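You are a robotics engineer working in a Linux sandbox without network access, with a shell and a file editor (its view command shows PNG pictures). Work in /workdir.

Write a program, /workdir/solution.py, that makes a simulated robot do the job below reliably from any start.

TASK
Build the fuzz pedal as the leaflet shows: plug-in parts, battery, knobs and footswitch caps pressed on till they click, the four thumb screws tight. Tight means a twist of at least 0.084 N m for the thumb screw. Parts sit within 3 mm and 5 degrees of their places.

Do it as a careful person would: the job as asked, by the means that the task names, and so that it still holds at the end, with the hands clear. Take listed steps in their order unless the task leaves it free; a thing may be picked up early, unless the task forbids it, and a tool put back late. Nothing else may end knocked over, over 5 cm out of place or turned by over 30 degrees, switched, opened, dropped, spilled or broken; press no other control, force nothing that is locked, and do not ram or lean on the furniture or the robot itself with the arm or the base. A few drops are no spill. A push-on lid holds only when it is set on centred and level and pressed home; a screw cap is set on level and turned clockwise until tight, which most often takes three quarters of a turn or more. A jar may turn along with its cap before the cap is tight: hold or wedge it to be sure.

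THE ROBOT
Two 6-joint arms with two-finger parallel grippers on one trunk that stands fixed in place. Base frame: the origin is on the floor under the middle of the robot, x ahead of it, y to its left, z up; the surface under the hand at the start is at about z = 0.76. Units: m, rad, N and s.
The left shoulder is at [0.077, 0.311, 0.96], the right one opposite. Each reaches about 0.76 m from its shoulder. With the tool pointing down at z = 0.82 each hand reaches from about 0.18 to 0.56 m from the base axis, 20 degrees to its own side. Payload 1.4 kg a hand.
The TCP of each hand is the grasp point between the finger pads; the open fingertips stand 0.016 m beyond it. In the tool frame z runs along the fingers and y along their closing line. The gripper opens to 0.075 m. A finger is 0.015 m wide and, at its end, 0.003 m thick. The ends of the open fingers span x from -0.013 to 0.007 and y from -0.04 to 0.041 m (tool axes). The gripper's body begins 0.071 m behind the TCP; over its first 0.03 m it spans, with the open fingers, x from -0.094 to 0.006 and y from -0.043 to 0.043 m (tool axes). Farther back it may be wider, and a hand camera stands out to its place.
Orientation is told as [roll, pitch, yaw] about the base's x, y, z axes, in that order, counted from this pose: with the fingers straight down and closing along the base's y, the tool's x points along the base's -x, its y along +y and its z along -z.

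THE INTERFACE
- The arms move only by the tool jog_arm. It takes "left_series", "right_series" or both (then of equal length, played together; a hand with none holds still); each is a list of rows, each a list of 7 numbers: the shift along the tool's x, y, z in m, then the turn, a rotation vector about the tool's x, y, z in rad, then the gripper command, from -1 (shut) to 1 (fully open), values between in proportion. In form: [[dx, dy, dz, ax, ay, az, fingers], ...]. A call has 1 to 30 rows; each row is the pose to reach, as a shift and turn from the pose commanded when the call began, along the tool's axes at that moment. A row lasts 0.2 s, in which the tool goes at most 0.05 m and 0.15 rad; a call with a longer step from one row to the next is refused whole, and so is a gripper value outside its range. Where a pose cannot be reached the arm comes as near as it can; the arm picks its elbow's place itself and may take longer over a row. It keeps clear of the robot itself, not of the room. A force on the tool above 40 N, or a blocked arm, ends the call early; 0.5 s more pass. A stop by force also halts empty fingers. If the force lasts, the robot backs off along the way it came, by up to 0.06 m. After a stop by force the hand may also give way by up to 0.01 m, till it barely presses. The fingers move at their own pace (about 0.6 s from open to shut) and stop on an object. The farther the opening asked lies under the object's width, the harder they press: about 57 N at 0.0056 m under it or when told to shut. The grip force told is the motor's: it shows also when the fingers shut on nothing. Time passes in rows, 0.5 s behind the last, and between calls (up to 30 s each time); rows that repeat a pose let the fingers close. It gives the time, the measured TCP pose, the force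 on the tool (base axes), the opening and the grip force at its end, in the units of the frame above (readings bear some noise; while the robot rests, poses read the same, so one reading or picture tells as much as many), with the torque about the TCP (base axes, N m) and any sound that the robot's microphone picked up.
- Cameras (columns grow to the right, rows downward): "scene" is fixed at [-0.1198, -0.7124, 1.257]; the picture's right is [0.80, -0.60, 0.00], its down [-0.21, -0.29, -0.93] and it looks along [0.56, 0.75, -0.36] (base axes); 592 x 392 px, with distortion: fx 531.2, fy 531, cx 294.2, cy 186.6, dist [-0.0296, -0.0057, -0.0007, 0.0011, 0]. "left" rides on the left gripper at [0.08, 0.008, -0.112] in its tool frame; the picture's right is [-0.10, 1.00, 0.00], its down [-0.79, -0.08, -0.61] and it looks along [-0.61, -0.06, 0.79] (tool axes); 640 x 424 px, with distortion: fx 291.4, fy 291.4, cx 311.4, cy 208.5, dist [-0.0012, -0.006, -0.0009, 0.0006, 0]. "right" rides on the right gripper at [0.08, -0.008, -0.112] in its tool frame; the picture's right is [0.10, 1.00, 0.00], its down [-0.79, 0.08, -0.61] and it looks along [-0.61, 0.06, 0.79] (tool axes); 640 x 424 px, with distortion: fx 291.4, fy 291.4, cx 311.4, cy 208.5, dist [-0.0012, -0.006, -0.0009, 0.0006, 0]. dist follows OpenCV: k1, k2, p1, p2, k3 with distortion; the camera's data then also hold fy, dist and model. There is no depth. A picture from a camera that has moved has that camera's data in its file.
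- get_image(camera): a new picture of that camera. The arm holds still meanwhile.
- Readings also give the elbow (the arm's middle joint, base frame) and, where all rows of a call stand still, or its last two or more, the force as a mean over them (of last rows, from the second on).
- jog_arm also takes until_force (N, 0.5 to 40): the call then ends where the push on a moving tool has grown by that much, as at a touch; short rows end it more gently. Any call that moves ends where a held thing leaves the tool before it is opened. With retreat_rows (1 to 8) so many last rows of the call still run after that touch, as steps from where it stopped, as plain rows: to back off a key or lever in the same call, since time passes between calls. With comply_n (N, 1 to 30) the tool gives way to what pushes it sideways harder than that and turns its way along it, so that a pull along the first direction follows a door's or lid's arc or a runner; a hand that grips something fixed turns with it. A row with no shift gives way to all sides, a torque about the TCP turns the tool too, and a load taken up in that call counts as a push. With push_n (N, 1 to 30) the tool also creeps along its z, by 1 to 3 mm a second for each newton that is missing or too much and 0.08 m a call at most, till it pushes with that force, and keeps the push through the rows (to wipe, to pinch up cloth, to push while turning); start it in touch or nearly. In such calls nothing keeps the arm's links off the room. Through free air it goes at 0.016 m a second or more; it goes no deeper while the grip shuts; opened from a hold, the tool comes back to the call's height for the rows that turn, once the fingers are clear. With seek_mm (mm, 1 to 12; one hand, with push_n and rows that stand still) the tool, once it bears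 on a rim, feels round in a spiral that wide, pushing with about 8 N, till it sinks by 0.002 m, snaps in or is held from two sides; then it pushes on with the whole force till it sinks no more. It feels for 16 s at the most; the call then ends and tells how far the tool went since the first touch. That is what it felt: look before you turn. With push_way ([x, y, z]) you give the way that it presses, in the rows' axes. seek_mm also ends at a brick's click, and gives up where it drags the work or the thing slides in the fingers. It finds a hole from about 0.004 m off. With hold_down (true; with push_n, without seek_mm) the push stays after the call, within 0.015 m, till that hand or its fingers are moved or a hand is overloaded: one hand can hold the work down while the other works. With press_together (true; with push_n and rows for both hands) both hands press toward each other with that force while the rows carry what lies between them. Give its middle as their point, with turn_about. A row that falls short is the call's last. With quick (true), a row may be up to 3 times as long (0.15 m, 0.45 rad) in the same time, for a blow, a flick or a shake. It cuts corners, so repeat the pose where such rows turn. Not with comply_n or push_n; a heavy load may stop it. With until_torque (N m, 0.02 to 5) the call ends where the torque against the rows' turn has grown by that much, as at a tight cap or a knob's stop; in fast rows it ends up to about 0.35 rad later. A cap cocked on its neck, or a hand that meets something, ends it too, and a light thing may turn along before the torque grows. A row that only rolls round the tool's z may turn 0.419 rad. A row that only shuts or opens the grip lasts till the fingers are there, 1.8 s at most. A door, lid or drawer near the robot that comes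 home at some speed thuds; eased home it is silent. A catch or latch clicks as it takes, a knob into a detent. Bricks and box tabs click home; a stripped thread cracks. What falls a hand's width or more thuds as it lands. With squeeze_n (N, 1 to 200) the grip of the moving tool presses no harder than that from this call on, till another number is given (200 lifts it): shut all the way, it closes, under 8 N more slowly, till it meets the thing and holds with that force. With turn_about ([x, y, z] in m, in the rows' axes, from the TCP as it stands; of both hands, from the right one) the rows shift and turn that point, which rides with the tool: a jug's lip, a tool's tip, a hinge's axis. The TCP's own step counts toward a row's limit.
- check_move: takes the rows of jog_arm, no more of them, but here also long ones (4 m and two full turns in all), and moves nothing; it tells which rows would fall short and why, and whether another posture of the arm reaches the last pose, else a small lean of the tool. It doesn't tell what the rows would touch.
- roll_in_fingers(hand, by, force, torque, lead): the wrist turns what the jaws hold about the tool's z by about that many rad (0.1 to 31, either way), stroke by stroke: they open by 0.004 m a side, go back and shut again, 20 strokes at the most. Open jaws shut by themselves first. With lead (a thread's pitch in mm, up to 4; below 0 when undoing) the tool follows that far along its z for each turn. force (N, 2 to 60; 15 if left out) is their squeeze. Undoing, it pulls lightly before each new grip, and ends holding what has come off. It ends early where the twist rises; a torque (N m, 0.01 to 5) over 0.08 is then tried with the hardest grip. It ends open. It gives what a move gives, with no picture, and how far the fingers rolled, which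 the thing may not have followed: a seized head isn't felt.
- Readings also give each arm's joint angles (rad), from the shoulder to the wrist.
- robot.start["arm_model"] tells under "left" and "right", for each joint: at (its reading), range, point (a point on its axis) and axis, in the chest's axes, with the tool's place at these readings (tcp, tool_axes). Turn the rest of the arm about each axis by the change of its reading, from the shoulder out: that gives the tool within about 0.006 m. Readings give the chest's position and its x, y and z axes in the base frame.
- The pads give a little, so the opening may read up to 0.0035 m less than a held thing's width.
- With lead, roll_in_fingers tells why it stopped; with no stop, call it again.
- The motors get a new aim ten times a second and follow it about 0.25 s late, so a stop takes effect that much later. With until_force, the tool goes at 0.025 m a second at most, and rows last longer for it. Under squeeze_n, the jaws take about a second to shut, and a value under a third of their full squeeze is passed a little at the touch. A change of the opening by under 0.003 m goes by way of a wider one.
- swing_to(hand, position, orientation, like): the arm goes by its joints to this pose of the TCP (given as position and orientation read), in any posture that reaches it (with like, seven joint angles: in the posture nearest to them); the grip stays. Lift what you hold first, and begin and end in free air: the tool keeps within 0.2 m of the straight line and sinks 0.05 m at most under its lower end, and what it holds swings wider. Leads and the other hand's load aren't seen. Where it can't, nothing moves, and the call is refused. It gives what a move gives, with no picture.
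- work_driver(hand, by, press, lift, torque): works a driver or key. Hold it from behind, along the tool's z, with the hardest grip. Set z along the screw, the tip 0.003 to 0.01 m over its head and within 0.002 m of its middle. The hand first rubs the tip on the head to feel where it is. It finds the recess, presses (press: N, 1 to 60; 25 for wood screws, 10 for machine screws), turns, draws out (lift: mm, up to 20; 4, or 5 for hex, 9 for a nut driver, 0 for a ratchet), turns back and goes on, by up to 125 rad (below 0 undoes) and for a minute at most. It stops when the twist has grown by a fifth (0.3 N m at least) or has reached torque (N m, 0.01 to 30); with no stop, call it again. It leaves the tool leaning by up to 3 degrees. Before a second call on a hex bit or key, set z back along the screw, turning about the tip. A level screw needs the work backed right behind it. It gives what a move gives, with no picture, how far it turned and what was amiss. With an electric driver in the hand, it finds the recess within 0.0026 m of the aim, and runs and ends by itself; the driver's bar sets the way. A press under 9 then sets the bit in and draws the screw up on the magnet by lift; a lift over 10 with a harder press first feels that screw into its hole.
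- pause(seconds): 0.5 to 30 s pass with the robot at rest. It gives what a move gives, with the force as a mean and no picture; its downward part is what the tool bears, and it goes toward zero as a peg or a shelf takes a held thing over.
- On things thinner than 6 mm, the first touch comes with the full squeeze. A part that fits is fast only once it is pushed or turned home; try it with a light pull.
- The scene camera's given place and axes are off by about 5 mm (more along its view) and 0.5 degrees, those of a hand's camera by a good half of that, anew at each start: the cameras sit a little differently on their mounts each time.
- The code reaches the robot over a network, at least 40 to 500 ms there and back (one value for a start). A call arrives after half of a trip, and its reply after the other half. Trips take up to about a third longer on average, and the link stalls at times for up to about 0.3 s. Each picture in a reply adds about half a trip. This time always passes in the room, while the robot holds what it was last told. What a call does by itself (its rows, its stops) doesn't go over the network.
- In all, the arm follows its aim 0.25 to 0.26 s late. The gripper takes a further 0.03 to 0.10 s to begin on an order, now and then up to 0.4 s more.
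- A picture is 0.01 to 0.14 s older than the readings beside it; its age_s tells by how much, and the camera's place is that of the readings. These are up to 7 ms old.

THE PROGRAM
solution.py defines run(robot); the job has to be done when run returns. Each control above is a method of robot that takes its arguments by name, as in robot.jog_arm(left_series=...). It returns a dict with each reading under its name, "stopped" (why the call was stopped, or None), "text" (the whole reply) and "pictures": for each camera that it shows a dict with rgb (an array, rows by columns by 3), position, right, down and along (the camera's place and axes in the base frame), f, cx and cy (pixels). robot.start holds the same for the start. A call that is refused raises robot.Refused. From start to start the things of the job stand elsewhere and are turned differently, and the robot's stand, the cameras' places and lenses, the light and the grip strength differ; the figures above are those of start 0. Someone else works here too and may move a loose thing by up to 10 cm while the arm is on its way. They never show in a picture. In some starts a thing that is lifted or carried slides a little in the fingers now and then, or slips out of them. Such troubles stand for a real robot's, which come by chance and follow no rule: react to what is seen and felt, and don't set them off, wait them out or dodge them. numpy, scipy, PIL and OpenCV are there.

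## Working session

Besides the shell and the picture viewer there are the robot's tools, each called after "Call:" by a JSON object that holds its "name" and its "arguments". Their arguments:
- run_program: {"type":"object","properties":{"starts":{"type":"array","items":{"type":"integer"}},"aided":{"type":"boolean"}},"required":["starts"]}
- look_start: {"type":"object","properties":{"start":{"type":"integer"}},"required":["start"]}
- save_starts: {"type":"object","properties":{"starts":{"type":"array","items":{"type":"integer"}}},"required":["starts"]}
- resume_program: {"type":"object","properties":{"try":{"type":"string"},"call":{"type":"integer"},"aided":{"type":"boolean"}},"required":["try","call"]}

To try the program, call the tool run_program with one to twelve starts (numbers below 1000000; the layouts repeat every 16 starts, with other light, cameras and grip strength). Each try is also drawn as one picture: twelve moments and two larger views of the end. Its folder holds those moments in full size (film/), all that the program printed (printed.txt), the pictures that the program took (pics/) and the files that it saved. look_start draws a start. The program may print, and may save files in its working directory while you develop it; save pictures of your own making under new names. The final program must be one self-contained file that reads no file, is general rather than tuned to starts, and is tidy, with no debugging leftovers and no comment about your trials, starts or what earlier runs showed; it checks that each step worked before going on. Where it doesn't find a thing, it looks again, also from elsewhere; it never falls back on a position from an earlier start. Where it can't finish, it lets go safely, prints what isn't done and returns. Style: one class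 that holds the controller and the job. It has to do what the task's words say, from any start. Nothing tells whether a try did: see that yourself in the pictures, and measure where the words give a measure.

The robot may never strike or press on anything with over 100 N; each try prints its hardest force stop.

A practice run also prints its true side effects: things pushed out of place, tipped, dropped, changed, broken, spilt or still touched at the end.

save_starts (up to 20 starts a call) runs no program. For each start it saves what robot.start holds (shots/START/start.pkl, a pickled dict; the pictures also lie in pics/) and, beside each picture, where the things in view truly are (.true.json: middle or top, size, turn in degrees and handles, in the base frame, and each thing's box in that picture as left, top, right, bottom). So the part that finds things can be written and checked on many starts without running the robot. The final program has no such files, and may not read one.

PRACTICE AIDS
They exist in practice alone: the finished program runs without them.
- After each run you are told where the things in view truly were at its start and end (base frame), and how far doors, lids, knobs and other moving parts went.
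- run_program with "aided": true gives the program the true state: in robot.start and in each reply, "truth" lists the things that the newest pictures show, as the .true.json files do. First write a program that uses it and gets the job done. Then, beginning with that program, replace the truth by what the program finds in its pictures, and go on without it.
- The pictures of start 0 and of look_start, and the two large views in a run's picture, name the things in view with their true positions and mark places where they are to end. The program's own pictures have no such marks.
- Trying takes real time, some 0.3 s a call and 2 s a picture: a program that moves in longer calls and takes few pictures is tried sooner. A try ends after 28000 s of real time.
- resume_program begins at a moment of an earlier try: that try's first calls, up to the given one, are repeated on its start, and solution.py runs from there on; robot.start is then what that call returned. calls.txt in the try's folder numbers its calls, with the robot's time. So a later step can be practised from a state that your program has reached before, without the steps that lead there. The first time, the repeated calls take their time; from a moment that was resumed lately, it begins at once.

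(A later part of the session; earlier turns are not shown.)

Call:
{"name": "run_program", "arguments": {"starts": [48,49,50,51,52,55,56,57,58,60,61,62]}}

```text
start 48: the program ran to its end; ended at 2617 s after 1203 calls; force stops 0; side effects: none; picture: runs/026_start48/film.png
truly, at the start (base frame, m): circuit board middle [0.618, 0.178, 0.817], turned -90.0 degrees; pedal face panel middle [0.589, -0.217, 0.805], turned -93.0 degrees; transistor middle [0.478, 0.139, 0.793], turned -103.0 degrees; transistor middle [0.553, 0.208, 0.793], turned -160.0 degrees; capacitor middle [0.552, 0.09, 0.795], turned -123.0 degrees; capacitor middle [0.589, 0.256, 0.795], turned 116.0 degrees; amplifier chip middle [0.559, 0.134, 0.791], turned 69.0 degrees; relay middle [0.613, 0.101, 0.794], turned 38.0 degrees; pedal battery middle [0.489, 0.194, 0.8], turned 18.0 degrees; thumb screw middle [0.464, -0.138, 0.796], turned 177.0 degrees; thumb screw middle [0.461, -0.186, 0.796], turned 177.0 degrees; thumb screw middle [0.465, -0.253, 0.795], turned 28.0 degrees; thumb screw middle [0.456, -0.282, 0.796], turned 177.0 degrees; pedal knob middle [0.503, -0.14, 0.794], turned -93.0 degrees; pedal knob middle [0.499, -0.212, 0.794], turned -43.0 degrees; pedal knob middle [0.495, -0.284, 0.794], turned 7.0 degrees
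truly, at the end (base frame, m): circuit board middle [0.379, -0.11, 0.792], turned -108.0 degrees; pedal face panel middle [0.362, -0.104, 0.803], turned -108.0 degrees; transistor middle [0.348, -0.132, 0.781], turned -163.0 degrees; capacitor middle [0.37, -0.139, 0.784], turned -146.0 degrees; capacitor middle [0.389, -0.08, 0.784], turned 88.0 degrees; amplifier chip middle [0.357, -0.102, 0.78], turned 72.0 degrees; relay middle [0.379, -0.109, 0.783], turned 72.0 degrees; pedal battery middle [0.326, -0.093, 0.775], turned -108.0 degrees; thumb screw middle [0.391, -0.181, 0.801], turned 115.0 degrees; thumb screw middle [0.43, -0.058, 0.801], turned 103.0 degrees; thumb screw middle [0.332, -0.027, 0.801], turned 28.0 degrees; thumb screw middle [0.293, -0.15, 0.801], turned 150.0 degrees; pedal knob middle [0.389, -0.151, 0.809], turned -108.0 degrees; pedal knob middle [0.4, -0.116, 0.809], turned -110.0 degrees; pedal knob middle [0.411, -0.082, 0.809], turned -108.0 degrees; footswitch cap middle [0.32, -0.135, 0.814], turned -42.0 degrees
surve 16, fetch 28, boar 51, capa 34, capa 37, chip 80, rela 41, tran 44, tran 43, batt 40, surve 17, fetch 32, pane 48, scre 42, scre 45, scre 54, scre 45, tight 88, tight 65, tight 83, tight 62, knob 34, knob 31, knob 37, cap 68, cap 37, park 0, park 1
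The pedal is built.

start 49: the program ran to its end; ended at 2989 s after 1354 calls; force stops 0; side effects: none; picture: runs/026_start49/film.png
truly, at the start (base frame, m): circuit board middle [0.618, 0.178, 0.817], turned -90.0 degrees; pedal face panel middle [0.606, -0.218, 0.805], turned -90.0 degrees; transistor middle [0.476, 0.261, 0.793], turned -51.0 degrees; transistor middle [0.52, 0.167, 0.793], turned 82.0 degrees; capacitor middle [0.581, 0.097, 0.795], turned -20.0 degrees; capacitor middle [0.468, 0.217, 0.795], turned 33.0 degrees; amplifier chip middle [0.489, 0.178, 0.792], turned -90.0 degrees; relay middle [0.627, 0.099, 0.794], turned 63.0 degrees; pedal battery middle [0.538, 0.218, 0.795], turned -86.0 degrees; thumb screw middle [0.475, -0.133, 0.795], turned -81.0 degrees; thumb screw middle [0.465, -0.177, 0.795], turned -8.0 degrees; thumb screw middle [0.477, -0.242, 0.796], turned 180.0 degrees; thumb screw middle [0.477, -0.29, 0.796], turned 180.0 degrees; pedal knob middle [0.516, -0.146, 0.794], turned -90.0 degrees; pedal knob middle [0.516, -0.218, 0.794], turned -40.0 degrees; pedal knob middle [0.516, -0.29, 0.794], turned 10.0 degrees
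truly, at the end (base frame, m): circuit board middle [0.382, -0.091, 0.792], turned -94.0 degrees; pedal face panel middle [0.363, -0.09, 0.803], turned -94.0 degrees; transistor middle [0.356, -0.12, 0.781], turned -149.0 degrees; capacitor middle [0.384, -0.06, 0.784], turned 22.0 degrees; capacitor middle [0.379, -0.122, 0.784], turned -40.0 degrees; amplifier chip middle [0.359, -0.089, 0.78], turned -95.0 degrees; relay middle [0.382, -0.091, 0.783], turned 86.0 degrees; pedal battery middle [0.326, -0.087, 0.775], turned -94.0 degrees; thumb screw middle [0.316, -0.022, 0.801], turned 135.0 degrees; thumb screw middle [0.307, -0.151, 0.801], turned -10.0 degrees; thumb screw middle [0.418, -0.029, 0.801], turned 109.0 degrees; thumb screw middle [0.409, -0.158, 0.801], turned 15.0 degrees; pedal knob middle [0.401, -0.128, 0.809], turned -94.0 degrees; pedal knob middle [0.406, -0.057, 0.809], turned -94.0 degrees; pedal knob middle [0.403, -0.093, 0.809], turned -94.0 degrees; footswitch cap middle [0.33, -0.13, 0.814], turned -179.0 degrees
surve 16, fetch 28, boar 97, capa 38, capa 121, chip 59, rela 47, tran 75, tran 46, batt 41, surve 17, fetch 29, pane 47, scre 47, scre 44, scre 53, scre 44, tight 68, tight 80, tight 91, tight 66, knob 45, knob 41, knob 33, cap 39, cap 41, park 0, park 1
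Setback: the fingers do not get down to the transistor. | The pedal is built.

start 50: the program ran to its end; ended at 794 s after 324 calls; force stops 0; side effects: none; picture: runs/026_start50/film.png
truly, at the start (base frame, m): circuit board middle [0.618, 0.178, 0.817], turned -90.0 degrees; pedal face panel middle [0.606, -0.218, 0.805], turned -90.0 degrees; transistor middle [0.489, 0.246, 0.794], turned -90.0 degrees; transistor middle [0.489, 0.144, 0.794], turned -90.0 degrees; capacitor middle [0.555, 0.09, 0.795], turned 70.0 degrees; capacitor middle [0.609, 0.106, 0.795], turned -58.0 degrees; amplifier chip middle [0.645, 0.264, 0.791], turned -127.0 degrees; relay middle [0.538, 0.13, 0.795], turned -90.0 degrees; pedal battery middle [0.536, 0.232, 0.795], turned -40.0 degrees; thumb screw middle [0.477, -0.146, 0.796], turned -180.0 degrees; thumb screw middle [0.477, -0.194, 0.796], turned -180.0 degrees; thumb screw middle [0.477, -0.242, 0.796], turned -180.0 degrees; thumb screw middle [0.477, -0.29, 0.796], turned -180.0 degrees; pedal knob middle [0.516, -0.146, 0.794], turned -90.0 degrees; pedal knob middle [0.516, -0.218, 0.794], turned -40.0 degrees; pedal knob middle [0.516, -0.29, 0.794], turned 10.0 degrees
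truly, at the end (base frame, m): circuit board middle [0.363, 0.028, 0.792], turned -90.0 degrees; pedal face panel middle [0.606, -0.218, 0.805], turned -90.0 degrees; transistor middle [0.489, 0.246, 0.794], turned -90.0 degrees; transistor middle [0.489, 0.144, 0.794], turned -90.0 degrees; capacitor middle [0.363, -0.003, 0.783], turned 85.0 degrees; capacitor middle [0.363, 0.059, 0.783], turned -35.0 degrees; amplifier chip middle [0.645, 0.264, 0.791], turned -127.0 degrees; relay middle [0.538, 0.13, 0.795], turned -90.0 degrees; pedal battery middle [0.536, 0.232, 0.795], turned -40.0 degrees; thumb screw middle [0.477, -0.146, 0.796], turned -180.0 degrees; thumb screw middle [0.477, -0.194, 0.796], turned -180.0 degrees; thumb screw middle [0.477, -0.242, 0.796], turned -180.0 degrees; thumb screw middle [0.477, -0.29, 0.796], turned -180.0 degrees; pedal knob middle [0.516, -0.146, 0.794], turned -90.0 degrees; pedal knob middle [0.516, -0.218, 0.794], turned -40.0 degrees; pedal knob middle [0.516, -0.29, 0.794], turned 10.0 degrees
surve 16, fetch 30, boar 39, capa 34, capa 53, chip 149 FAILED, park 3, park 0
Setback: the chip lies where it cannot be gripped. | Setback: the chip lies where it cannot be gripped. | Setback: the chip lies where it cannot be gripped. | Setback: the chip lies where it cannot be gripped. | Setback: the chip lies where it cannot be gripped. | Not done: fit a chip, fit a relay, fit a transistor, fit a transistor, fit a battery, find the parts on the right, bring the enclosure near, fit a panel, fit a screw, fit a screw, fit a screw, fit a screw, tighten a screw, tighten a screw, tighten a screw, tighten a screw, fit a knob, fit a knob, fit a knob, fit a cap, fit a cap.

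start 51: the program ran to its end; ended at 1138 s after 561 calls; force stops 0; side effects: none; picture: runs/026_start51/film.png
truly, at the start (base frame, m): circuit board middle [0.618, 0.178, 0.817], turned -90.0 degrees; pedal face panel middle [0.606, -0.218, 0.805], turned -90.0 degrees; transistor middle [0.473, 0.18, 0.793], turned -140.0 degrees; transistor middle [0.538, 0.167, 0.793], turned 104.0 degrees; capacitor middle [0.564, 0.151, 0.795], turned 32.0 degrees; capacitor middle [0.463, 0.101, 0.791], turned -77.0 degrees; amplifier chip middle [0.625, 0.261, 0.791], turned -164.0 degrees; relay middle [0.592, 0.1, 0.794], turned -109.0 degrees; pedal battery middle [0.538, 0.218, 0.795], turned -86.0 degrees; thumb screw middle [0.477, -0.146, 0.796], turned -180.0 degrees; thumb screw middle [0.477, -0.194, 0.796], turned -180.0 degrees; thumb screw middle [0.463, -0.221, 0.795], turned 92.0 degrees; thumb screw middle [0.477, -0.29, 0.796], turned -180.0 degrees; pedal knob middle [0.516, -0.146, 0.794], turned -90.0 degrees; pedal knob middle [0.516, -0.218, 0.794], turned -40.0 degrees; pedal knob middle [0.516, -0.29, 0.794], turned 10.0 degrees
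truly, at the end (base frame, m): circuit board middle [0.378, 0.017, 0.792], turned -90.0 degrees; pedal face panel middle [0.606, -0.218, 0.805], turned -90.0 degrees; transistor middle [0.356, -0.014, 0.781], turned 125.0 degrees; transistor middle [0.355, 0.047, 0.782], turned 89.0 degrees; capacitor middle [0.378, 0.048, 0.784], turned 77.0 degrees; capacitor middle [0.379, -0.014, 0.784], turned -111.0 degrees; amplifier chip middle [0.355, 0.017, 0.78], turned 90.0 degrees; relay middle [0.378, 0.017, 0.783], turned -90.0 degrees; pedal battery middle [0.322, 0.017, 0.775], turned -90.0 degrees; thumb screw middle [0.477, -0.146, 0.796], turned -180.0 degrees; thumb screw middle [0.477, -0.194, 0.796], turned -180.0 degrees; thumb screw middle [0.463, -0.221, 0.795], turned 92.0 degrees; thumb screw middle [0.477, -0.29, 0.796], turned -180.0 degrees; pedal knob middle [0.516, -0.146, 0.794], turned -90.0 degrees; pedal knob middle [0.516, -0.218, 0.794], turned -40.0 degrees; pedal knob middle [0.516, -0.29, 0.794], turned 10.0 degrees
surve 16, fetch 30, boar 35, capa 111, capa 45, chip 75, rela 37, tran 37, tran 47, batt 36, surve 89 FAILED, park 0, park 3
Setback: the panel tray is not to be seen. | Setback: the panel tray is not to be seen. | Setback: the panel tray is not to be seen. | Setback: the panel tray is not to be seen. | Setback: the panel tray is not to be seen. | Not done: find the parts on the right, bring the enclosure near, fit a panel, fit a screw, fit a screw, fit a screw, fit a screw, tighten a screw, tighten a screw, tighten a screw, tighten a screw, fit a knob, fit a knob, fit a knob, fit a cap, fit a cap.

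start 52: the program ran to its end; ended at 3025 s after 1235 calls; force stops 0; side effects: none; picture: runs/026_start52/film.png
truly, at the start (base frame, m): circuit board middle [0.582, 0.197, 0.817], turned -93.0 degrees; pedal face panel middle [0.633, -0.212, 0.805], turned -91.0 degrees; transistor middle [0.435, 0.242, 0.793], turned 80.0 degrees; transistor middle [0.475, 0.124, 0.793], turned -80.0 degrees; capacitor middle [0.547, 0.287, 0.795], turned -132.0 degrees; capacitor middle [0.594, 0.116, 0.795], turned -92.0 degrees; amplifier chip middle [0.604, 0.277, 0.791], turned -144.0 degrees; relay middle [0.443, 0.281, 0.794], turned -92.0 degrees; pedal battery middle [0.492, 0.272, 0.795], turned -49.0 degrees; thumb screw middle [0.503, -0.152, 0.795], turned 180.0 degrees; thumb screw middle [0.504, -0.187, 0.796], turned 179.0 degrees; thumb screw middle [0.497, -0.224, 0.795], turned 167.0 degrees; thumb screw middle [0.49, -0.277, 0.795], turned 72.0 degrees; pedal knob middle [0.543, -0.139, 0.794], turned -91.0 degrees; pedal knob middle [0.543, -0.211, 0.794], turned -41.0 degrees; pedal knob middle [0.542, -0.283, 0.794], turned 9.0 degrees
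truly, at the end (base frame, m): circuit board middle [0.382, -0.085, 0.792], turned -107.0 degrees; pedal face panel middle [0.364, -0.08, 0.803], turned -108.0 degrees; transistor middle [0.351, -0.108, 0.781], turned -42.0 degrees; transistor middle [0.369, -0.049, 0.781], turned -102.0 degrees; capacitor middle [0.372, -0.115, 0.784], turned 164.0 degrees; capacitor middle [0.391, -0.056, 0.783], turned -92.0 degrees; amplifier chip middle [0.36, -0.078, 0.78], turned 72.0 degrees; relay middle [0.382, -0.085, 0.783], turned -108.0 degrees; pedal battery middle [0.329, -0.069, 0.775], turned -108.0 degrees; thumb screw middle [0.393, -0.157, 0.801], turned -177.0 degrees; thumb screw middle [0.335, -0.003, 0.801], turned -108.0 degrees; thumb screw middle [0.432, -0.034, 0.801], turned -156.0 degrees; thumb screw middle [0.296, -0.126, 0.801], turned 87.0 degrees; pedal knob middle [0.392, -0.126, 0.809], turned -108.0 degrees; pedal knob middle [0.403, -0.092, 0.809], turned -108.0 degrees; pedal knob middle [0.414, -0.057, 0.809], turned -108.0 degrees
surve 16, fetch 35, boar 40, capa 43, capa 44, chip 89, rela 46, tran 63, tran 37, batt 43, surve 17, fetch 29, pane 58, scre 43, scre 46, scre 40, scre 58, tight 65, tight 74, tight 74, tight 68, knob 43, knob 42, knob 37, cap 38, cap 46, park 0, park 1
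The pedal is built.

start 55: the program ran to its end; ended at 4285 s after 1560 calls; force stops 0; side effects: none; picture: runs/026_start55/film.png
truly, at the start (base frame, m): circuit board middle [0.618, 0.178, 0.817], turned -90.0 degrees; pedal face panel middle [0.6, -0.216, 0.805], turned -89.0 degrees; transistor middle [0.654, 0.102, 0.793], turned -108.0 degrees; transistor middle [0.592, 0.099, 0.793], turned 157.0 degrees; capacitor middle [0.467, 0.137, 0.795], turned 93.0 degrees; capacitor middle [0.489, 0.11, 0.796], turned -90.0 degrees; amplifier chip middle [0.537, 0.163, 0.791], turned 55.0 degrees; relay middle [0.557, 0.11, 0.794], turned -155.0 degrees; pedal battery middle [0.538, 0.218, 0.795], turned -86.0 degrees; thumb screw middle [0.47, -0.146, 0.796], turned -179.0 degrees; thumb screw middle [0.471, -0.194, 0.796], turned -179.0 degrees; thumb screw middle [0.471, -0.242, 0.796], turned -179.0 degrees; thumb screw middle [0.472, -0.29, 0.796], turned -179.0 degrees; pedal knob middle [0.509, -0.146, 0.794], turned -89.0 degrees; pedal knob middle [0.51, -0.218, 0.794], turned -39.0 degrees; pedal knob middle [0.511, -0.29, 0.794], turned 11.0 degrees
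truly, at the end (base frame, m): circuit board middle [0.386, -0.091, 0.792], turned -95.0 degrees; pedal face panel middle [0.368, -0.09, 0.803], turned -95.0 degrees; transistor middle [0.366, -0.059, 0.781], turned -163.0 degrees; transistor middle [0.36, -0.12, 0.781], turned -175.0 degrees; capacitor middle [0.383, -0.122, 0.784], turned -125.0 degrees; capacitor middle [0.389, -0.061, 0.784], turned -129.0 degrees; amplifier chip middle [0.363, -0.09, 0.78], turned 85.0 degrees; relay middle [0.386, -0.092, 0.783], turned -95.0 degrees; pedal battery middle [0.331, -0.087, 0.775], turned -95.0 degrees; thumb screw middle [0.311, -0.15, 0.801], turned -152.0 degrees; thumb screw middle [0.413, -0.158, 0.801], turned -175.0 degrees; thumb screw middle [0.424, -0.03, 0.801], turned 95.0 degrees; thumb screw middle [0.322, -0.021, 0.801], turned -142.0 degrees; pedal knob middle [0.411, -0.058, 0.809], turned -95.0 degrees; pedal knob middle [0.408, -0.093, 0.809], turned -94.0 degrees; pedal knob middle [0.405, -0.129, 0.809], turned -95.0 degrees
surve 16, fetch 34, boar 41, capa 35, capa 39, chip 42, rela 37, tran 49, tran 416, batt 46, surve 17, fetch 29, pane 51, scre 53, scre 42, scre 40, scre 49, tight 77, tight 74, tight 75, tight 91, knob 32, knob 47, knob 44, cap 45, cap 38, park 0, park 1
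Setback: a transistor is not to be found. | The pedal is built.

start 56: the program ran to its end; ended at 2575 s after 1144 calls; force stops 0; side effects: none; picture: runs/026_start56/film.png
truly, at the start (base frame, m): circuit board middle [0.618, 0.178, 0.817], turned -90.0 degrees; pedal face panel middle [0.606, -0.218, 0.805], turned -90.0 degrees; transistor middle [0.558, 0.169, 0.793], turned -127.0 degrees; transistor middle [0.538, 0.094, 0.793], turned 93.0 degrees; capacitor middle [0.489, 0.212, 0.796], turned -90.0 degrees; capacitor middle [0.505, 0.099, 0.795], turned 67.0 degrees; amplifier chip middle [0.468, 0.166, 0.791], turned 110.0 degrees; relay middle [0.516, 0.164, 0.794], turned -15.0 degrees; pedal battery middle [0.538, 0.218, 0.795], turned -86.0 degrees; thumb screw middle [0.477, -0.146, 0.796], turned 180.0 degrees; thumb screw middle [0.467, -0.206, 0.795], turned 27.0 degrees; thumb screw middle [0.477, -0.242, 0.796], turned 180.0 degrees; thumb screw middle [0.477, -0.29, 0.796], turned 180.0 degrees; pedal knob middle [0.516, -0.146, 0.794], turned -90.0 degrees; pedal knob middle [0.516, -0.218, 0.794], turned -40.0 degrees; pedal knob middle [0.516, -0.29, 0.794], turned 10.0 degrees
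truly, at the end (base frame, m): circuit board middle [0.397, -0.103, 0.792], turned -110.0 degrees; pedal face panel middle [0.38, -0.097, 0.803], turned -111.0 degrees; transistor middle [0.365, -0.124, 0.781], turned -132.0 degrees; capacitor middle [0.386, -0.132, 0.784], turned 76.0 degrees; capacitor middle [0.408, -0.074, 0.784], turned -140.0 degrees; amplifier chip middle [0.375, -0.095, 0.78], turned 70.0 degrees; relay middle [0.397, -0.103, 0.783], turned -110.0 degrees; pedal battery middle [0.345, -0.084, 0.775], turned -110.0 degrees; thumb screw middle [0.354, -0.018, 0.801], turned 51.0 degrees; thumb screw middle [0.309, -0.139, 0.801], turned -60.0 degrees; thumb screw middle [0.45, -0.054, 0.801], turned 80.0 degrees; thumb screw middle [0.405, -0.175, 0.801], turned 121.0 degrees; pedal knob middle [0.405, -0.144, 0.809], turned -111.0 degrees; pedal knob middle [0.418, -0.11, 0.809], turned -110.0 degrees; pedal knob middle [0.43, -0.077, 0.809], turned -111.0 degrees; footswitch cap middle [0.366, -0.047, 0.814], turned 15.0 degrees
surve 16, fetch 28, boar 35, capa 39, capa 44, chip 63, rela 33, tran 65, tran 36, batt 31, surve 17, fetch 31, pane 45, scre 46, scre 45, scre 39, scre 44, tight 65, tight 69, tight 79, tight 72, knob 43, knob 37, knob 40, cap 41, cap 40, park 0, park 1
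The pedal is built.

start 57: the program ran to its end; ended at 2968 s after 1306 calls; force stops 0; side effects: none; picture: runs/026_start57/film.png
truly, at the start (base frame, m): circuit board middle [0.618, 0.178, 0.817], turned -90.0 degrees; pedal face panel middle [0.606, -0.218, 0.805], turned -90.0 degrees; transistor middle [0.498, 0.232, 0.791], turned 160.0 degrees; capacitor middle [0.477, 0.253, 0.795], turned 175.0 degrees; capacitor middle [0.542, 0.094, 0.795], turned -89.0 degrees; amplifier chip middle [0.622, 0.257, 0.791], turned 163.0 degrees; relay middle [0.52, 0.138, 0.794], turned -109.0 degrees; pedal battery middle [0.533, 0.231, 0.795], turned -74.0 degrees; thumb screw middle [0.477, -0.146, 0.796], turned -180.0 degrees; thumb screw middle [0.477, -0.194, 0.796], turned -180.0 degrees; thumb screw middle [0.477, -0.242, 0.796], turned -180.0 degrees; thumb screw middle [0.477, -0.29, 0.796], turned -180.0 degrees; pedal knob middle [0.516, -0.146, 0.794], turned -90.0 degrees; pedal knob middle [0.516, -0.218, 0.794], turned -40.0 degrees; pedal knob middle [0.516, -0.29, 0.794], turned 10.0 degrees; footswitch cap middle [0.516, -0.182, 0.791], turned -90.0 degrees
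truly, at the end (base frame, m): circuit board middle [0.377, -0.078, 0.792], turned -97.0 degrees; pedal face panel middle [0.358, -0.076, 0.803], turned -97.0 degrees; transistor middle [0.35, -0.105, 0.781], turned 126.0 degrees; capacitor middle [0.373, -0.108, 0.783], turned 124.0 degrees; capacitor middle [0.381, -0.047, 0.783], turned -28.0 degrees; amplifier chip middle [0.354, -0.074, 0.78], turned 83.0 degrees; relay middle [0.377, -0.077, 0.783], turned -97.0 degrees; pedal battery middle [0.322, -0.071, 0.775], turned -98.0 degrees; thumb screw middle [0.316, -0.005, 0.801], turned 100.0 degrees; thumb screw middle [0.4, -0.146, 0.801], turned 168.0 degrees; thumb screw middle [0.417, -0.018, 0.801], turned 170.0 degrees; thumb screw middle [0.299, -0.133, 0.801], turned 68.0 degrees; pedal knob middle [0.394, -0.116, 0.809], turned -96.0 degrees; pedal knob middle [0.399, -0.08, 0.809], turned -97.0 degrees; pedal knob middle [0.403, -0.045, 0.809], turned -96.0 degrees; footswitch cap middle [0.323, -0.113, 0.814], turned -178.0 degrees
surve 16, fetch 30, boar 56, capa 37, capa 35, chip 48, rela 46, tran 98, tran 42, batt 40, surve 17, fetch 32, pane 51, scre 55, scre 51, scre 52, scre 47, tight 84, tight 109, tight 70, tight 67, knob 38, knob 63, knob 46, cap 37, cap 38, park 0, park 1
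Setback: the fingers do not get down to the knob. | The pedal is built.

start 58: the program ran to its end; ended at 2772 s after 1267 calls; force stops 0; side effects: none; picture: runs/026_start58/film.png
truly, at the start (base frame, m): circuit board middle [0.618, 0.178, 0.817], turned -90.0 degrees; pedal face panel middle [0.603, -0.21, 0.805], turned -88.0 degrees; transistor middle [0.573, 0.101, 0.793], turned -72.0 degrees; transistor middle [0.504, 0.15, 0.793], turned -93.0 degrees; capacitor middle [0.646, 0.1, 0.795], turned -48.0 degrees; capacitor middle [0.466, 0.097, 0.795], turned 30.0 degrees; amplifier chip middle [0.543, 0.104, 0.791], turned 18.0 degrees; relay middle [0.556, 0.161, 0.796], turned -125.0 degrees; pedal battery middle [0.538, 0.218, 0.795], turned -86.0 degrees; thumb screw middle [0.471, -0.143, 0.796], turned -178.0 degrees; thumb screw middle [0.473, -0.191, 0.796], turned -178.0 degrees; thumb screw middle [0.467, -0.227, 0.795], turned 59.0 degrees; thumb screw middle [0.476, -0.287, 0.796], turned -178.0 degrees; pedal knob middle [0.51, -0.142, 0.794], turned -88.0 degrees; pedal knob middle [0.513, -0.213, 0.794], turned -38.0 degrees; pedal knob middle [0.515, -0.285, 0.794], turned 12.0 degrees
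truly, at the end (base frame, m): circuit board middle [0.383, -0.108, 0.792], turned -112.0 degrees; pedal face panel middle [0.366, -0.101, 0.803], turned -112.0 degrees; transistor middle [0.351, -0.128, 0.781], turned 29.0 degrees; capacitor middle [0.395, -0.079, 0.783], turned -83.0 degrees; capacitor middle [0.372, -0.137, 0.784], turned -41.0 degrees; amplifier chip middle [0.362, -0.1, 0.78], turned 69.0 degrees; relay middle [0.384, -0.108, 0.783], turned -112.0 degrees; pedal battery middle [0.332, -0.088, 0.775], turned -111.0 degrees; thumb screw middle [0.437, -0.06, 0.801], turned 13.0 degrees; thumb screw middle [0.39, -0.18, 0.801], turned 34.0 degrees; thumb screw middle [0.295, -0.143, 0.801], turned 57.0 degrees; thumb screw middle [0.342, -0.023, 0.801], turned -51.0 degrees; pedal knob middle [0.417, -0.083, 0.809], turned -114.0 degrees; pedal knob middle [0.404, -0.116, 0.809], turned -108.0 degrees; pedal knob middle [0.391, -0.15, 0.809], turned -115.0 degrees; footswitch cap middle [0.354, -0.051, 0.814], turned -154.0 degrees
surve 16, fetch 34, boar 71, capa 31, capa 36, chip 67, rela 94, tran 46, tran 38, batt 39, surve 17, fetch 30, pane 53, scre 43, scre 45, scre 53, scre 62, tight 81, tight 66, tight 74, tight 69, knob 41, knob 37, knob 38, cap 45, cap 40, park 0, park 1
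The pedal is built.

start 60: the program ran to its end; ended at 1133 s after 563 calls; force stops 0; side effects: none; picture: runs/026_start60/film.png
truly, at the start (base frame, m): circuit board middle [0.618, 0.178, 0.817], turned -90.0 degrees; pedal face panel middle [0.606, -0.218, 0.805], turned -90.0 degrees; transistor middle [0.474, 0.208, 0.793], turned 50.0 degrees; transistor middle [0.575, 0.09, 0.793], turned -80.0 degrees; capacitor middle [0.485, 0.155, 0.795], turned -83.0 degrees; relay middle [0.64, 0.096, 0.794], turned 104.0 degrees; pedal battery middle [0.538, 0.218, 0.795], turned -86.0 degrees; thumb screw middle [0.477, -0.146, 0.796], turned -180.0 degrees; thumb screw middle [0.477, -0.194, 0.796], turned -180.0 degrees; thumb screw middle [0.477, -0.242, 0.796], turned -180.0 degrees; thumb screw middle [0.477, -0.29, 0.796], turned -180.0 degrees; pedal knob middle [0.516, -0.146, 0.794], turned -90.0 degrees; pedal knob middle [0.516, -0.218, 0.794], turned -40.0 degrees; pedal knob middle [0.516, -0.29, 0.794], turned 10.0 degrees; footswitch cap middle [0.516, -0.182, 0.791], turned -90.0 degrees; footswitch cap middle [0.516, -0.254, 0.791], turned -90.0 degrees
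truly, at the end (base frame, m): circuit board middle [0.365, 0.02, 0.792], turned -91.0 degrees; pedal face panel middle [0.606, -0.218, 0.805], turned -90.0 degrees; transistor middle [0.341, -0.01, 0.782], turned 139.0 degrees; transistor middle [0.343, 0.052, 0.781], turned -118.0 degrees; capacitor middle [0.366, 0.051, 0.784], turned 24.0 degrees; capacitor middle [0.364, -0.011, 0.783], turned 84.0 degrees; amplifier chip middle [0.342, 0.02, 0.78], turned 89.0 degrees; relay middle [0.365, 0.02, 0.783], turned 89.0 degrees; pedal battery middle [0.309, 0.021, 0.775], turned -91.0 degrees; thumb screw middle [0.477, -0.146, 0.796], turned -180.0 degrees; thumb screw middle [0.477, -0.194, 0.796], turned -180.0 degrees; thumb screw middle [0.477, -0.242, 0.796], turned -180.0 degrees; thumb screw middle [0.477, -0.29, 0.796], turned -180.0 degrees; pedal knob middle [0.516, -0.146, 0.794], turned -90.0 degrees; pedal knob middle [0.516, -0.218, 0.794], turned -40.0 degrees; pedal knob middle [0.516, -0.29, 0.794], turned 10.0 degrees
truly, parts that move: echo pedal footswitch slides from 0 (shut) to 2 (open) mm: -0 at the start, -0 to -0 on the way, -0 at the end
surve 16, fetch 35, boar 51, capa 43, capa 40, chip 55, rela 58, tran 45, tran 88, batt 37, surve 92 FAILED, park 0, park 3
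Setback: the fingers do not get down to the transistor. | Setback: the panel tray is not to be seen. | Setback: the panel tray is not to be seen. | Setback: the panel tray is not to be seen. | Setback: the panel tray is not to be seen. | Setback: the panel tray is not to be seen. | Not done: find the parts on the right, bring the enclosure near, fit a panel, fit a screw, fit a screw, fit a screw, fit a screw, tighten a screw, tighten a screw, tighten a screw, tighten a screw, fit a knob, fit a knob, fit a knob, fit a cap, fit a cap.

start 61: the program ran to its end; ended at 2566 s after 1206 calls; force stops 0; side effects: none; picture: runs/026_start61/film.png
truly, at the start (base frame, m): circuit board middle [0.618, 0.178, 0.817], turned -90.0 degrees; pedal face panel middle [0.602, -0.214, 0.805], turned -90.0 degrees; transistor middle [0.562, 0.13, 0.793], turned -99.0 degrees; transistor middle [0.624, 0.094, 0.793], turned -31.0 degrees; capacitor middle [0.635, 0.262, 0.795], turned 59.0 degrees; capacitor middle [0.655, 0.092, 0.795], turned 73.0 degrees; amplifier chip middle [0.502, 0.089, 0.791], turned -22.0 degrees; relay middle [0.56, 0.246, 0.794], turned -17.0 degrees; pedal battery middle [0.497, 0.236, 0.799], turned -36.0 degrees; thumb screw middle [0.474, -0.142, 0.796], turned 180.0 degrees; thumb screw middle [0.476, -0.178, 0.795], turned 49.0 degrees; thumb screw middle [0.46, -0.215, 0.795], turned -158.0 degrees; thumb screw middle [0.461, -0.3, 0.795], turned -162.0 degrees; pedal knob middle [0.513, -0.142, 0.794], turned -90.0 degrees; pedal knob middle [0.512, -0.214, 0.794], turned -40.0 degrees; pedal knob middle [0.464, -0.256, 0.794], turned -99.0 degrees
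truly, at the end (base frame, m): circuit board middle [0.387, -0.1, 0.792], turned -104.0 degrees; pedal face panel middle [0.368, -0.095, 0.803], turned -104.0 degrees; transistor middle [0.357, -0.124, 0.781], turned 32.0 degrees; capacitor middle [0.379, -0.13, 0.784], turned 27.0 degrees; capacitor middle [0.395, -0.07, 0.784], turned 120.0 degrees; amplifier chip middle [0.365, -0.094, 0.78], turned -104.0 degrees; relay middle [0.387, -0.1, 0.783], turned 75.0 degrees; pedal battery middle [0.332, -0.086, 0.775], turned -104.0 degrees; thumb screw middle [0.401, -0.171, 0.801], turned -177.0 degrees; thumb screw middle [0.335, -0.02, 0.801], turned 67.0 degrees; thumb screw middle [0.303, -0.145, 0.801], turned 152.0 degrees; thumb screw middle [0.434, -0.046, 0.801], turned 104.0 degrees; pedal knob middle [0.408, -0.105, 0.809], turned -106.0 degrees; pedal knob middle [0.399, -0.14, 0.809], turned -101.0 degrees; pedal knob middle [0.417, -0.07, 0.809], turned -103.0 degrees; footswitch cap middle [0.329, -0.129, 0.814], turned 172.0 degrees
surve 16, fetch 27, boar 49, capa 48, capa 47, chip 43, rela 42, tran 40, tran 40, batt 35, surve 17, fetch 29, pane 45, scre 52, scre 48, scre 63, scre 41, tight 81, tight 87, tight 78, tight 85, knob 43, knob 31, knob 42, cap 37, cap 39, park 0, park 1
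The pedal is built.

start 62: the program ran to its end; ended at 3089 s after 1435 calls; force stops 0; side effects: none; picture: runs/026_start62/film.png
truly, at the start (base frame, m): circuit board middle [0.618, 0.178, 0.817], turned -90.0 degrees; pedal face panel middle [0.606, -0.218, 0.805], turned -90.0 degrees; transistor middle [0.502, 0.249, 0.793], turned 22.0 degrees; transistor middle [0.489, 0.144, 0.794], turned -90.0 degrees; capacitor middle [0.514, 0.108, 0.795], turned -119.0 degrees; capacitor middle [0.489, 0.174, 0.796], turned -168.0 degrees; amplifier chip middle [0.583, 0.093, 0.791], turned 177.0 degrees; relay middle [0.645, 0.265, 0.794], turned -174.0 degrees; pedal battery middle [0.538, 0.218, 0.795], turned -86.0 degrees; thumb screw middle [0.477, -0.146, 0.796], turned 180.0 degrees; thumb screw middle [0.465, -0.202, 0.795], turned -128.0 degrees; thumb screw middle [0.477, -0.242, 0.796], turned 180.0 degrees; thumb screw middle [0.477, -0.29, 0.796], turned 180.0 degrees; pedal knob middle [0.516, -0.146, 0.794], turned -90.0 degrees; pedal knob middle [0.516, -0.218, 0.794], turned -40.0 degrees; pedal knob middle [0.516, -0.29, 0.794], turned 10.0 degrees
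truly, at the end (base frame, m): circuit board middle [0.374, -0.081, 0.792], turned -89.0 degrees; pedal face panel middle [0.354, -0.081, 0.803], turned -90.0 degrees; transistor middle [0.351, -0.112, 0.781], turned -104.0 degrees; capacitor middle [0.373, -0.05, 0.783], turned -89.0 degrees; capacitor middle [0.374, -0.112, 0.783], turned -132.0 degrees; amplifier chip middle [0.351, -0.081, 0.78], turned 90.0 degrees; relay middle [0.374, -0.08, 0.783], turned 91.0 degrees; pedal battery middle [0.317, -0.081, 0.775], turned -90.0 degrees; thumb screw middle [0.406, -0.146, 0.801], turned -169.0 degrees; thumb screw middle [0.304, -0.146, 0.801], turned -175.0 degrees; thumb screw middle [0.303, -0.017, 0.801], turned -137.0 degrees; thumb screw middle [0.405, -0.017, 0.801], turned -80.0 degrees; pedal knob middle [0.396, -0.08, 0.809], turned -90.0 degrees; pedal knob middle [0.396, -0.116, 0.809], turned -91.0 degrees; pedal knob middle [0.395, -0.044, 0.809], turned -91.0 degrees; footswitch cap middle [0.325, -0.123, 0.814], turned 177.0 degrees
surve 16, fetch 36, boar 105, capa 58, capa 41, chip 82, rela 56, tran 35, tran 35, batt 54, surve 17, fetch 29, pane 45, scre 51, scre 46, scre 221, scre 43, tight 75, tight 62, tight 69, tight 65, knob 36, knob 37, knob 38, cap 36, cap 46, park 0, park 1
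Setback: the screw does not go in. | The pedal is built.
```

```bash
cd /workdir; python3 dev/steps.py runs/026_start51 10 full | cut -c1-200 | head -30; python3 dev/steps.py runs/026_start60 10 full | cut -c1-200 | head -30;  python3 dev/steps.py runs/026_start50 5 full | cut -c1-200 | head -30; grep -h -A4 "===== survey right" runs/026_start*/log.txt | grep outline
```

```text
 469 ===== survey right  cpu 136
 472 outline panel True [ 588.81 -207.    788.58] yaw 0.6 tilt 0.0
 486 outline panel tray False
Setback: the panel tray is not to be seen.
 486 RECOVER None 74.7
 490 outline panel True [ 589.42 -227.92  800.61] yaw -8.3 tilt 0.8
 504 outline panel tray False
Setback: the panel tray is not to be seen.
 504 RECOVER None 74.7
 508 outline panel True [ 593.43 -227.51  797.94] yaw -7.6 tilt 0.6
 522 outline panel tray False
Setback: the panel tray is not to be seen.
 522 RECOVER None 74.7
 526 outline panel True [ 594.44 -230.65  796.96] yaw -7.5 tilt 1.3
 540 outline panel tray False
Setback: the panel tray is not to be seen.
 540 RECOVER None 74.7
 544 outline panel True [ 594.14 -229.36  796.13] yaw -7.1 tilt 1.1
 558 outline panel tray False
Setback: the panel tray is not to be seen.
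 468 ===== survey right  cpu 102
 471 outline panel True [ 585.9  -205.28  778.01] yaw 0.5 tilt 0.0
 485 outline panel tray False
Setback: the panel tray is not to be seen.
 485 RECOVER None 75.0
 489 outline panel True [ 583.16 -201.07  777.33] yaw 2.9 tilt 7.6
 503 outline panel tray False
Setback: the panel tray is not to be seen.
 503 RECOVER None 75.0
 506   !! None right hand out of reach, approached as far as the arm can: row 7 (row 7: joint 4 at its end (1 is at the shoulder); short by 0.007 m and 0.017 rad)
 507 outline panel True [ 591.83 -202.15  772.91] yaw 2.3 tilt 7.1
 522 outline panel tray False
Setback: the panel tray is not to be seen.
 522 RECOVER None 75.0
 525   !! None right hand out of reach, approached as far as the arm can: row 7 (row 7: joint 4 at its end (1 is at the shoulder); short by 0.012 m and 0.035 rad)
 526 outline panel True [ 596.62 -202.94  770.37] yaw 2.0 tilt 6.8
 541 outline panel tray False
Setback: the panel tray is not to be seen.
 541 RECOVER None 75.0
 544   !! None right hand out of reach, approached as far as the arm can: row 6 (row 6: joint 4 at its end (1 is at the shoulder); short by 0.005 m and 0.017 rad)
 545 outline panel True [ 599.38 -205.08  768.83] yaw 1.7 tilt 6.5
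 560 outline panel tray False
Setback: the panel tray is not to be seen.
 172 ===== install left chip cpu 47
 181 cand chip -3 s0.34 c0.19 [464.4 225.5 769.2] t180 [-4, -17, -35]
 181 NOT THERE
 187 cand chip 10 s0.28 c0.53 [461.5 228.8 758.6] t0 [8, -1, -1]
 187 props chip 10 v0.58 [464.0 228.8] t0
 193 cand chip -15 s0.20 c0.17 [463.4 227.0 757.8] t2 [-15, -15, -16]
 193 NOT THERE
 207 outline parts tray True [576.12 175.46 784.32] yaw 0.3 tilt 0.0
 207 cand chip 3 s0.50 c0.44 [658.1 262.4 783.9] t0 [3, 2, 0]
 207 props chip
 213 cand chip -5 s0.30 c0.12 [487.2 335.5 769.1] t179 [-6, -7, -7]
 213 props chip
 219 cand chip 1 s0.31 c0.13 [500.8 176.0 794.8] t179 [-2, -4, -4]
 219 props chip
 225 cand chip -1 s0.61 c0.13 [508.0 176.7 786.9] t70 [-2, -3, -4]
 225 props chip
 231 cand chip 4 s0.57 c0.16 [500.4 176.4 785.8] t1 [4, 1, 1]
 231 props chip
 237 cand chip -9 s0.24 c0.06 [597.8 424.6 761.5] t70 [-9, -10, -10]
 237 props chip
 243 cand chip -2 s0.21 c0.33 [501.0 450.5 759.4] t0 [-3, -5, -5]
 243 props chip
 249 cand chip 13 s0.43 c0.74 [658.7 262.8 783.1] t0 [12, 12, 7]
 249 props chip 13 v0.70 [659.1 260.5] t0
 255 cand chip 19 s0.55 c0.69 [658.9 263.5 782.3] t1 [18, 17, 16]
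Setback: the chip lies where it cannot be gripped.
 255 RECOVER None 74.7
 264 sits True [-0.6 0.3 -0.4][0.1 0.0 -0.0] board s0.62 n315 u2.1 ; board s0.61 n412 u1.6
 270 cand chip 13 s0.55 c0.70 [659.0 263.6 781.1] t0 [11, 10, 9]
 276 cand chip 29 s0.52 c0.71 [658.6 263.4 781.6] t1 [28, 27, 27]
 417 outline panel True [ 596.53 -221.88  794.77] yaw -3.6 tilt 0.0
 431 outline panel tray True [ 551.9  -215.75  783.73] yaw -2.7 tilt 0.0
 571 outline panel True [ 605.81 -219.57  789.7 ] yaw -1.3 tilt 0.0
 585 outline panel tray True [ 563.45 -222.    781.86] yaw -0.4 tilt 0.0
 472 outline panel True [ 588.81 -207.    788.58] yaw 0.6 tilt 0.0
 486 outline panel tray False 
 459 outline panel True [ 629.85 -221.22  792.72] yaw -2.6 tilt 0.0
 473 outline panel tray True [ 584.64 -216.57  783.06] yaw -0.7 tilt 0.0
 758 outline panel True [ 596.   -204.82  791.59] yaw 4.1 tilt 0.0
 772 outline panel tray True [ 548.5  -207.92  785.41] yaw 1.3 tilt 0.0
 393 outline panel True [ 593.79 -209.63  791.06] yaw 3.5 tilt 0.0
 407 outline panel tray True [ 549.97 -218.82  785.2 ] yaw -0.6 tilt 0.0
 451 outline panel True [ 609.   -226.18  792.94] yaw -1.4 tilt 0.0
 465 outline panel tray True [ 565.01 -225.7   782.6 ] yaw -0.6 tilt 0.0
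 475 outline panel True [ 613.59 -216.69  794.21] yaw -0.0 tilt 0.0
 489 outline panel tray True [ 573.22 -217.35  780.88] yaw 1.5 tilt 0.0
 471 outline panel True [ 585.9  -205.28  778.01] yaw 0.5 tilt 0.0
 485 outline panel tray False 
 390 outline panel True [ 597.12 -208.03  791.12] yaw 1.5 tilt 0.0
 404 outline panel tray True [ 551.48 -210.61  784.36] yaw 0.2 tilt 0.1
 521 outline panel True [ 578.72 -230.21  785.  ] yaw -4.2 tilt 0.0
 535 outline panel tray True [ 551.9  -227.67  783.88] yaw -0.4 tilt 0.0
```

```bash
cd /workdir/dev; cat vis.py rp.py; ls ../runs/026_start60/ck*.pkl ../runs/026_start51/ck*.pkl | xargs -n1 basename | tr '\n' ' '; python3 -c "
from truth import truth
for s in (3,12): print([(t['name'],t['centre'],t.get('yaw')) for t in truth(s) if 'panel' in t['name'] or 'tray' in t['name']])"
```

```text
import sys,pickle,time
sys.path.insert(0,'/workdir/dev')
import build
if 'prog' not in sys.modules: build.load()
from prog import *
import prog
np.set_printoptions(linewidth=200,suppress=True,precision=2)
def overlay(b,v,things=None,scale=2,box=None,gam=0.8,extra=(),pad=12):
    things=b.others() if things is None else things
    ms=[seen_marks(v,t.shape,t.pose,b.blockers(v,t,t.pose[:3,3])) for t in things if t.pose is not None]
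    ms+=[seen_marks(v,s,p,[]) for s,p in extra]
    if isinstance(box,str):
        px=np.vstack([m.pixels for m in ms]); box=np.r_[np.maximum(px.min(0)-pad,0),np.minimum(px.max(0)+pad,v.size)].astype(int) if len(px) else None
    if box is None: box=(0,0,*v.size)
    ms.append(seen_marks(v,v.gripper,v.pose@v.tool,[]))
    x0,y0,x1,y1=[int(max(0,c)) for c in box]
    im=(255*(np.clip(v.rgb[y0:y1,x0:x1,::-1],0,255)/255)**gam).astype(np.uint8); im=cv2.resize(im,None,fx=scale,fy=scale,interpolation=cv2.INTER_CUBIC)
    for m in ms:
      for p,n in zip(m.pixels,m.normals):
        c=(p-(x0,y0)+0.5)*scale-0.5; t=n[::-1]*[1,-1]*(1.5 if scale>1.5 else 0.5)
        cv2.line(im,tuple(((c-t)*16).astype(int)),tuple(((c+t)*16).astype(int)),(0,255,255),1,cv2.LINE_AA,4)
    return im[::-1,::-1].copy()
def tile(ims,cols,out='/workdir/v/a.png'):
    rows=[]
    for i in range(0,len(ims),cols):
        r=ims[i:i+cols];H=max(x.shape[0] for x in r); rows.append(np.hstack([np.pad(x,((0,H-x.shape[0]),(0,2),(0,0))) for x in r]))
    W=max(r.shape[1] for r in rows); cv2.imwrite(out,np.vstack([np.pad(r,((0,2),(0,W-r.shape[1]),(0,0))) for r in rows]))
def ps(T): return f'{T[:3,3]*1000} yaw {yaw_of(T)/DEG:.1f} tilt {tilt_of(T)/DEG:.1f}'
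def scatter(x,y,c=None,title='',size=(380,300)):
    im=np.full((size[1],size[0],3),255,np.uint8); x=np.array(x,float);y=np.array(y,float); c=np.zeros(len(x)) if c is None else np.array(c,float)
    X=(x-x.min())/(np.ptp(x)+1e-9)*(size[0]-20)+10; Y=size[1]-12-(y-y.min())/(np.ptp(y)+1e-9)*(size[1]-36); cc=(c-c.min())/(np.ptp(c)+1e-9)
    if y.min()<0<y.max(): y0=int(size[1]-12+y.min()/np.ptp(y)*(size[1]-36)); cv2.line(im,(0,y0),(size[0],y0),(200,200,200))
    for a,b_,k in zip(X,Y,cc): cv2.circle(im,(int(a),int(b_)),2,(255*(1-k),0,255*k),-1)
    cv2.putText(im,f'{title} x {x.min():.3g}..{x.max():.3g} y {y.min():.3g}..{y.max():.3g}',(2,12),0,0.42,(0,0,0),1,cv2.LINE_AA); return im
"""replays a logged run from a checkpoint and stops at the n-th call"""
from runner import *
def upto(run,ck,stop,action):
    r=Replay(f'/workdir/runs/{run}'); r.n=ck; r.calls=r.calls[:stop+1]; b=thaw(f'/workdir/runs/{run}/ck{ck}.pkl',r)
    try: action(b)
    except Done as e: pass
    return b
ck16.pkl ck192.pkl ck237.pkl ck312.pkl ck349.pkl ck386.pkl ck433.pkl ck46.pkl ck469.pkl ck558.pkl ck561.pkl ck81.pkl ck102.pkl ck145.pkl ck16.pkl ck185.pkl ck240.pkl ck298.pkl ck343.pkl ck431.pkl ck468.pkl ck51.pkl ck560.pkl ck563.pkl [('panel', [0.606, -0.218, 0.805], -90.0)]
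[('panel', [0.606, -0.218, 0.805], -90.0)]
```

```bash
cd /workdir/dev; cat > s1.py <<'E'
from rp import *
ims=[]
m0=PedalBuilder.measure
def m(b,v,t):
    r=m0(b,v,t); f=v.fits.get(id(t))
    if t.name in('panel','hand'): print('   ',t.name,r,f'{f.support:.2f} n{f.count} u{f.surprise:.1f}' if f else '-',ps(t.pose) if t.name=='panel' else '',(b.estimate[b.right.slot][:6]/DEG))
    return r
PedalBuilder.measure=m
for run,ck in(('026_start60',468),('026_start51',469)):
    print(run)
    b=upto(run,ck,ck+17,lambda b:b.survey(b.right))
    for v in b.views[:8:2]: ims.append(overlay(b,v,[b.right.plate],0.75))
tile(ims,4,'/workdir/v/n1.png')
E
python3 s1.py
```

```text
026_start60
    hand True 0.88 n106 u1.1  [-0. -0.  0. -0. -0.  0.]
    hand True 0.80 n106 u0.6  [-0.05 -0.87 -0.5   0.11 -3.06 -0.01]
    panel True 0.40 n209 u4.3 [ 587.35 -208.64  774.07] yaw -1.4 tilt 0.1 [ 0.24 -0.    0.18 -0.88 -3.09  1.69]
    hand True 0.88 n106 u0.2  [ 0.24 -0.01  0.18 -0.88 -3.08  1.69]
    panel True 0.51 n158 u5.6 [ 579.64 -207.71  780.74] yaw 0.1 tilt 0.5 [ 0.27  0.    0.03 -0.76 -3.22  0.08]
    hand True 0.87 n106 u0.2  [ 0.27  0.    0.03 -0.76 -3.22  0.08]
    panel False 0.23 n311 u5.0 [ 579.65 -207.7   780.74] yaw 0.1 tilt 0.5 [ 0.27  0.    0.03 -0.76 -3.22  0.08]
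    hand True 0.85 n106 u0.3  [ 0.27  0.    0.03 -0.77 -3.21  0.1 ]
    panel False 0.23 n338 u2.1 [ 579.67 -207.71  780.74] yaw 0.1 tilt 0.5 [ 0.27  0.    0.03 -0.77 -3.21  0.1 ]
    hand True 0.77 n106 u0.5  [ 0.27 -0.    0.03 -0.77 -3.2   0.09]
    panel False 0.24 n294 u3.3 [ 579.72 -207.73  780.74] yaw 0.1 tilt 0.5 [ 0.27 -0.    0.03 -0.77 -3.2   0.09]
    hand True 0.82 n106 u0.8  [ 0.27 -0.01  0.03 -0.79 -3.19  0.12]
    panel False - [ 579.79 -207.75  780.76] yaw 0.1 tilt 0.5 [ 0.27 -0.01  0.03 -0.79 -3.19  0.12]
    hand True 0.80 n106 u0.4  [ 0.27 -0.01  0.03 -0.79 -3.18  0.13]
    panel True 0.60 n125 u9.1 [ 591.59 -204.6   776.6 ] yaw 0.6 tilt 1.1 [ 0.24  0.01  0.17 -0.98 -3.24 -0.33]Traceback (most recent call last):
  File "/workdir/dev/s1.py", line 11, in <module>
    b=upto(run,ck,ck+17,lambda b:b.survey(b.right))
  File "/workdir/dev/rp.py", line 5, in upto
    try: action(b)
         ~~~~~~^^^
  File "/workdir/dev/s1.py", line 11, in <lambda>
    b=upto(run,ck,ck+17,lambda b:b.survey(b.right))
                                 ~~~~~~~~^^^^^^^^^
  File "/tmp/prog_9914.py", line 1653, in survey
    raise Setback(f"the {tray.name} is not to be seen")
prog.Setback: the panel tray is not to be seen
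```

View /workdir/v/n1.png

```text
The path /workdir/v/n1.png does not exist. Please provide a valid path.
```

```bash
cd /workdir/dev; sed -i 's/except Done as e: pass/except (Done,Setback) as e: pass/' rp.py; python3 s1.py | tail -17
```

```text
    panel True 0.60 n125 u9.1 [ 591.59 -204.6   776.6 ] yaw 0.6 tilt 1.1 [ 0.24  0.01  0.17 -0.98 -3.24 -0.33]
026_start51
    hand True 0.83 n106 u1.1  [-0. -0. -0.  0.  0.  0.]
    hand True 0.79 n106 u0.8  [0.   0.2  0.37 3.2  0.1  0.  ]
    panel False 0.37 n165 u1.9 [ 588.93 -206.9   788.57] yaw 0.7 tilt 0.0 [0.   0.2  0.37 3.2  0.1  0.  ]
    hand True 0.84 n106 u0.8  [ 0.    0.19  0.37  3.19  0.15 -0.  ]
    panel True 0.56 n102 u3.5 [ 586.54 -208.12  788.02] yaw -3.3 tilt 0.1 [-0.18 -0.04  0.8   3.07 -0.14  3.61]
    hand True 0.84 n106 u0.6  [-0.18 -0.04  0.81  3.05 -0.11  3.64]
    panel True 0.71 n296 u3.9 [ 581.42 -217.74  796.33] yaw -8.3 tilt 0.0 [ 0.3  -0.5   0.39  3.58  0.24  8.8 ]
    hand True 0.89 n106 u0.4  [ 0.3  -0.5   0.39  3.58  0.26  8.83]
    panel True 0.72 n314 u5.1 [ 588.65 -216.76  795.34] yaw -7.5 tilt 0.1 [ 0.37 -0.41  0.62  3.33  0.19  8.24]
    hand True 0.86 n106 u0.8  [ 0.37 -0.41  0.62  3.33  0.18  8.25]
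    panel True 0.59 n298 u6.2 [ 593.14 -218.17  794.21] yaw -6.7 tilt 0.5 [ 0.42 -0.54  0.87  3.16  0.02  7.44]
    hand True 0.80 n106 u1.2  [ 0.42 -0.54  0.88  3.18  0.02  7.4 ]
    panel True 0.63 n57 u2.6 [ 593.46 -221.31  799.06] yaw -8.4 tilt 0.7 [ 0.28 -0.43 -0.09  4.35  0.26  8.94]
    hand True 0.77 n106 u0.8  [ 0.28 -0.43 -0.09  4.34  0.27  8.97]
    panel True 0.58 n49 u4.1 [ 593.31 -221.67  798.86] yaw -8.2 tilt 0.7 [ 0.12 -0.72 -0.39  4.27  0.47  8.81]
```

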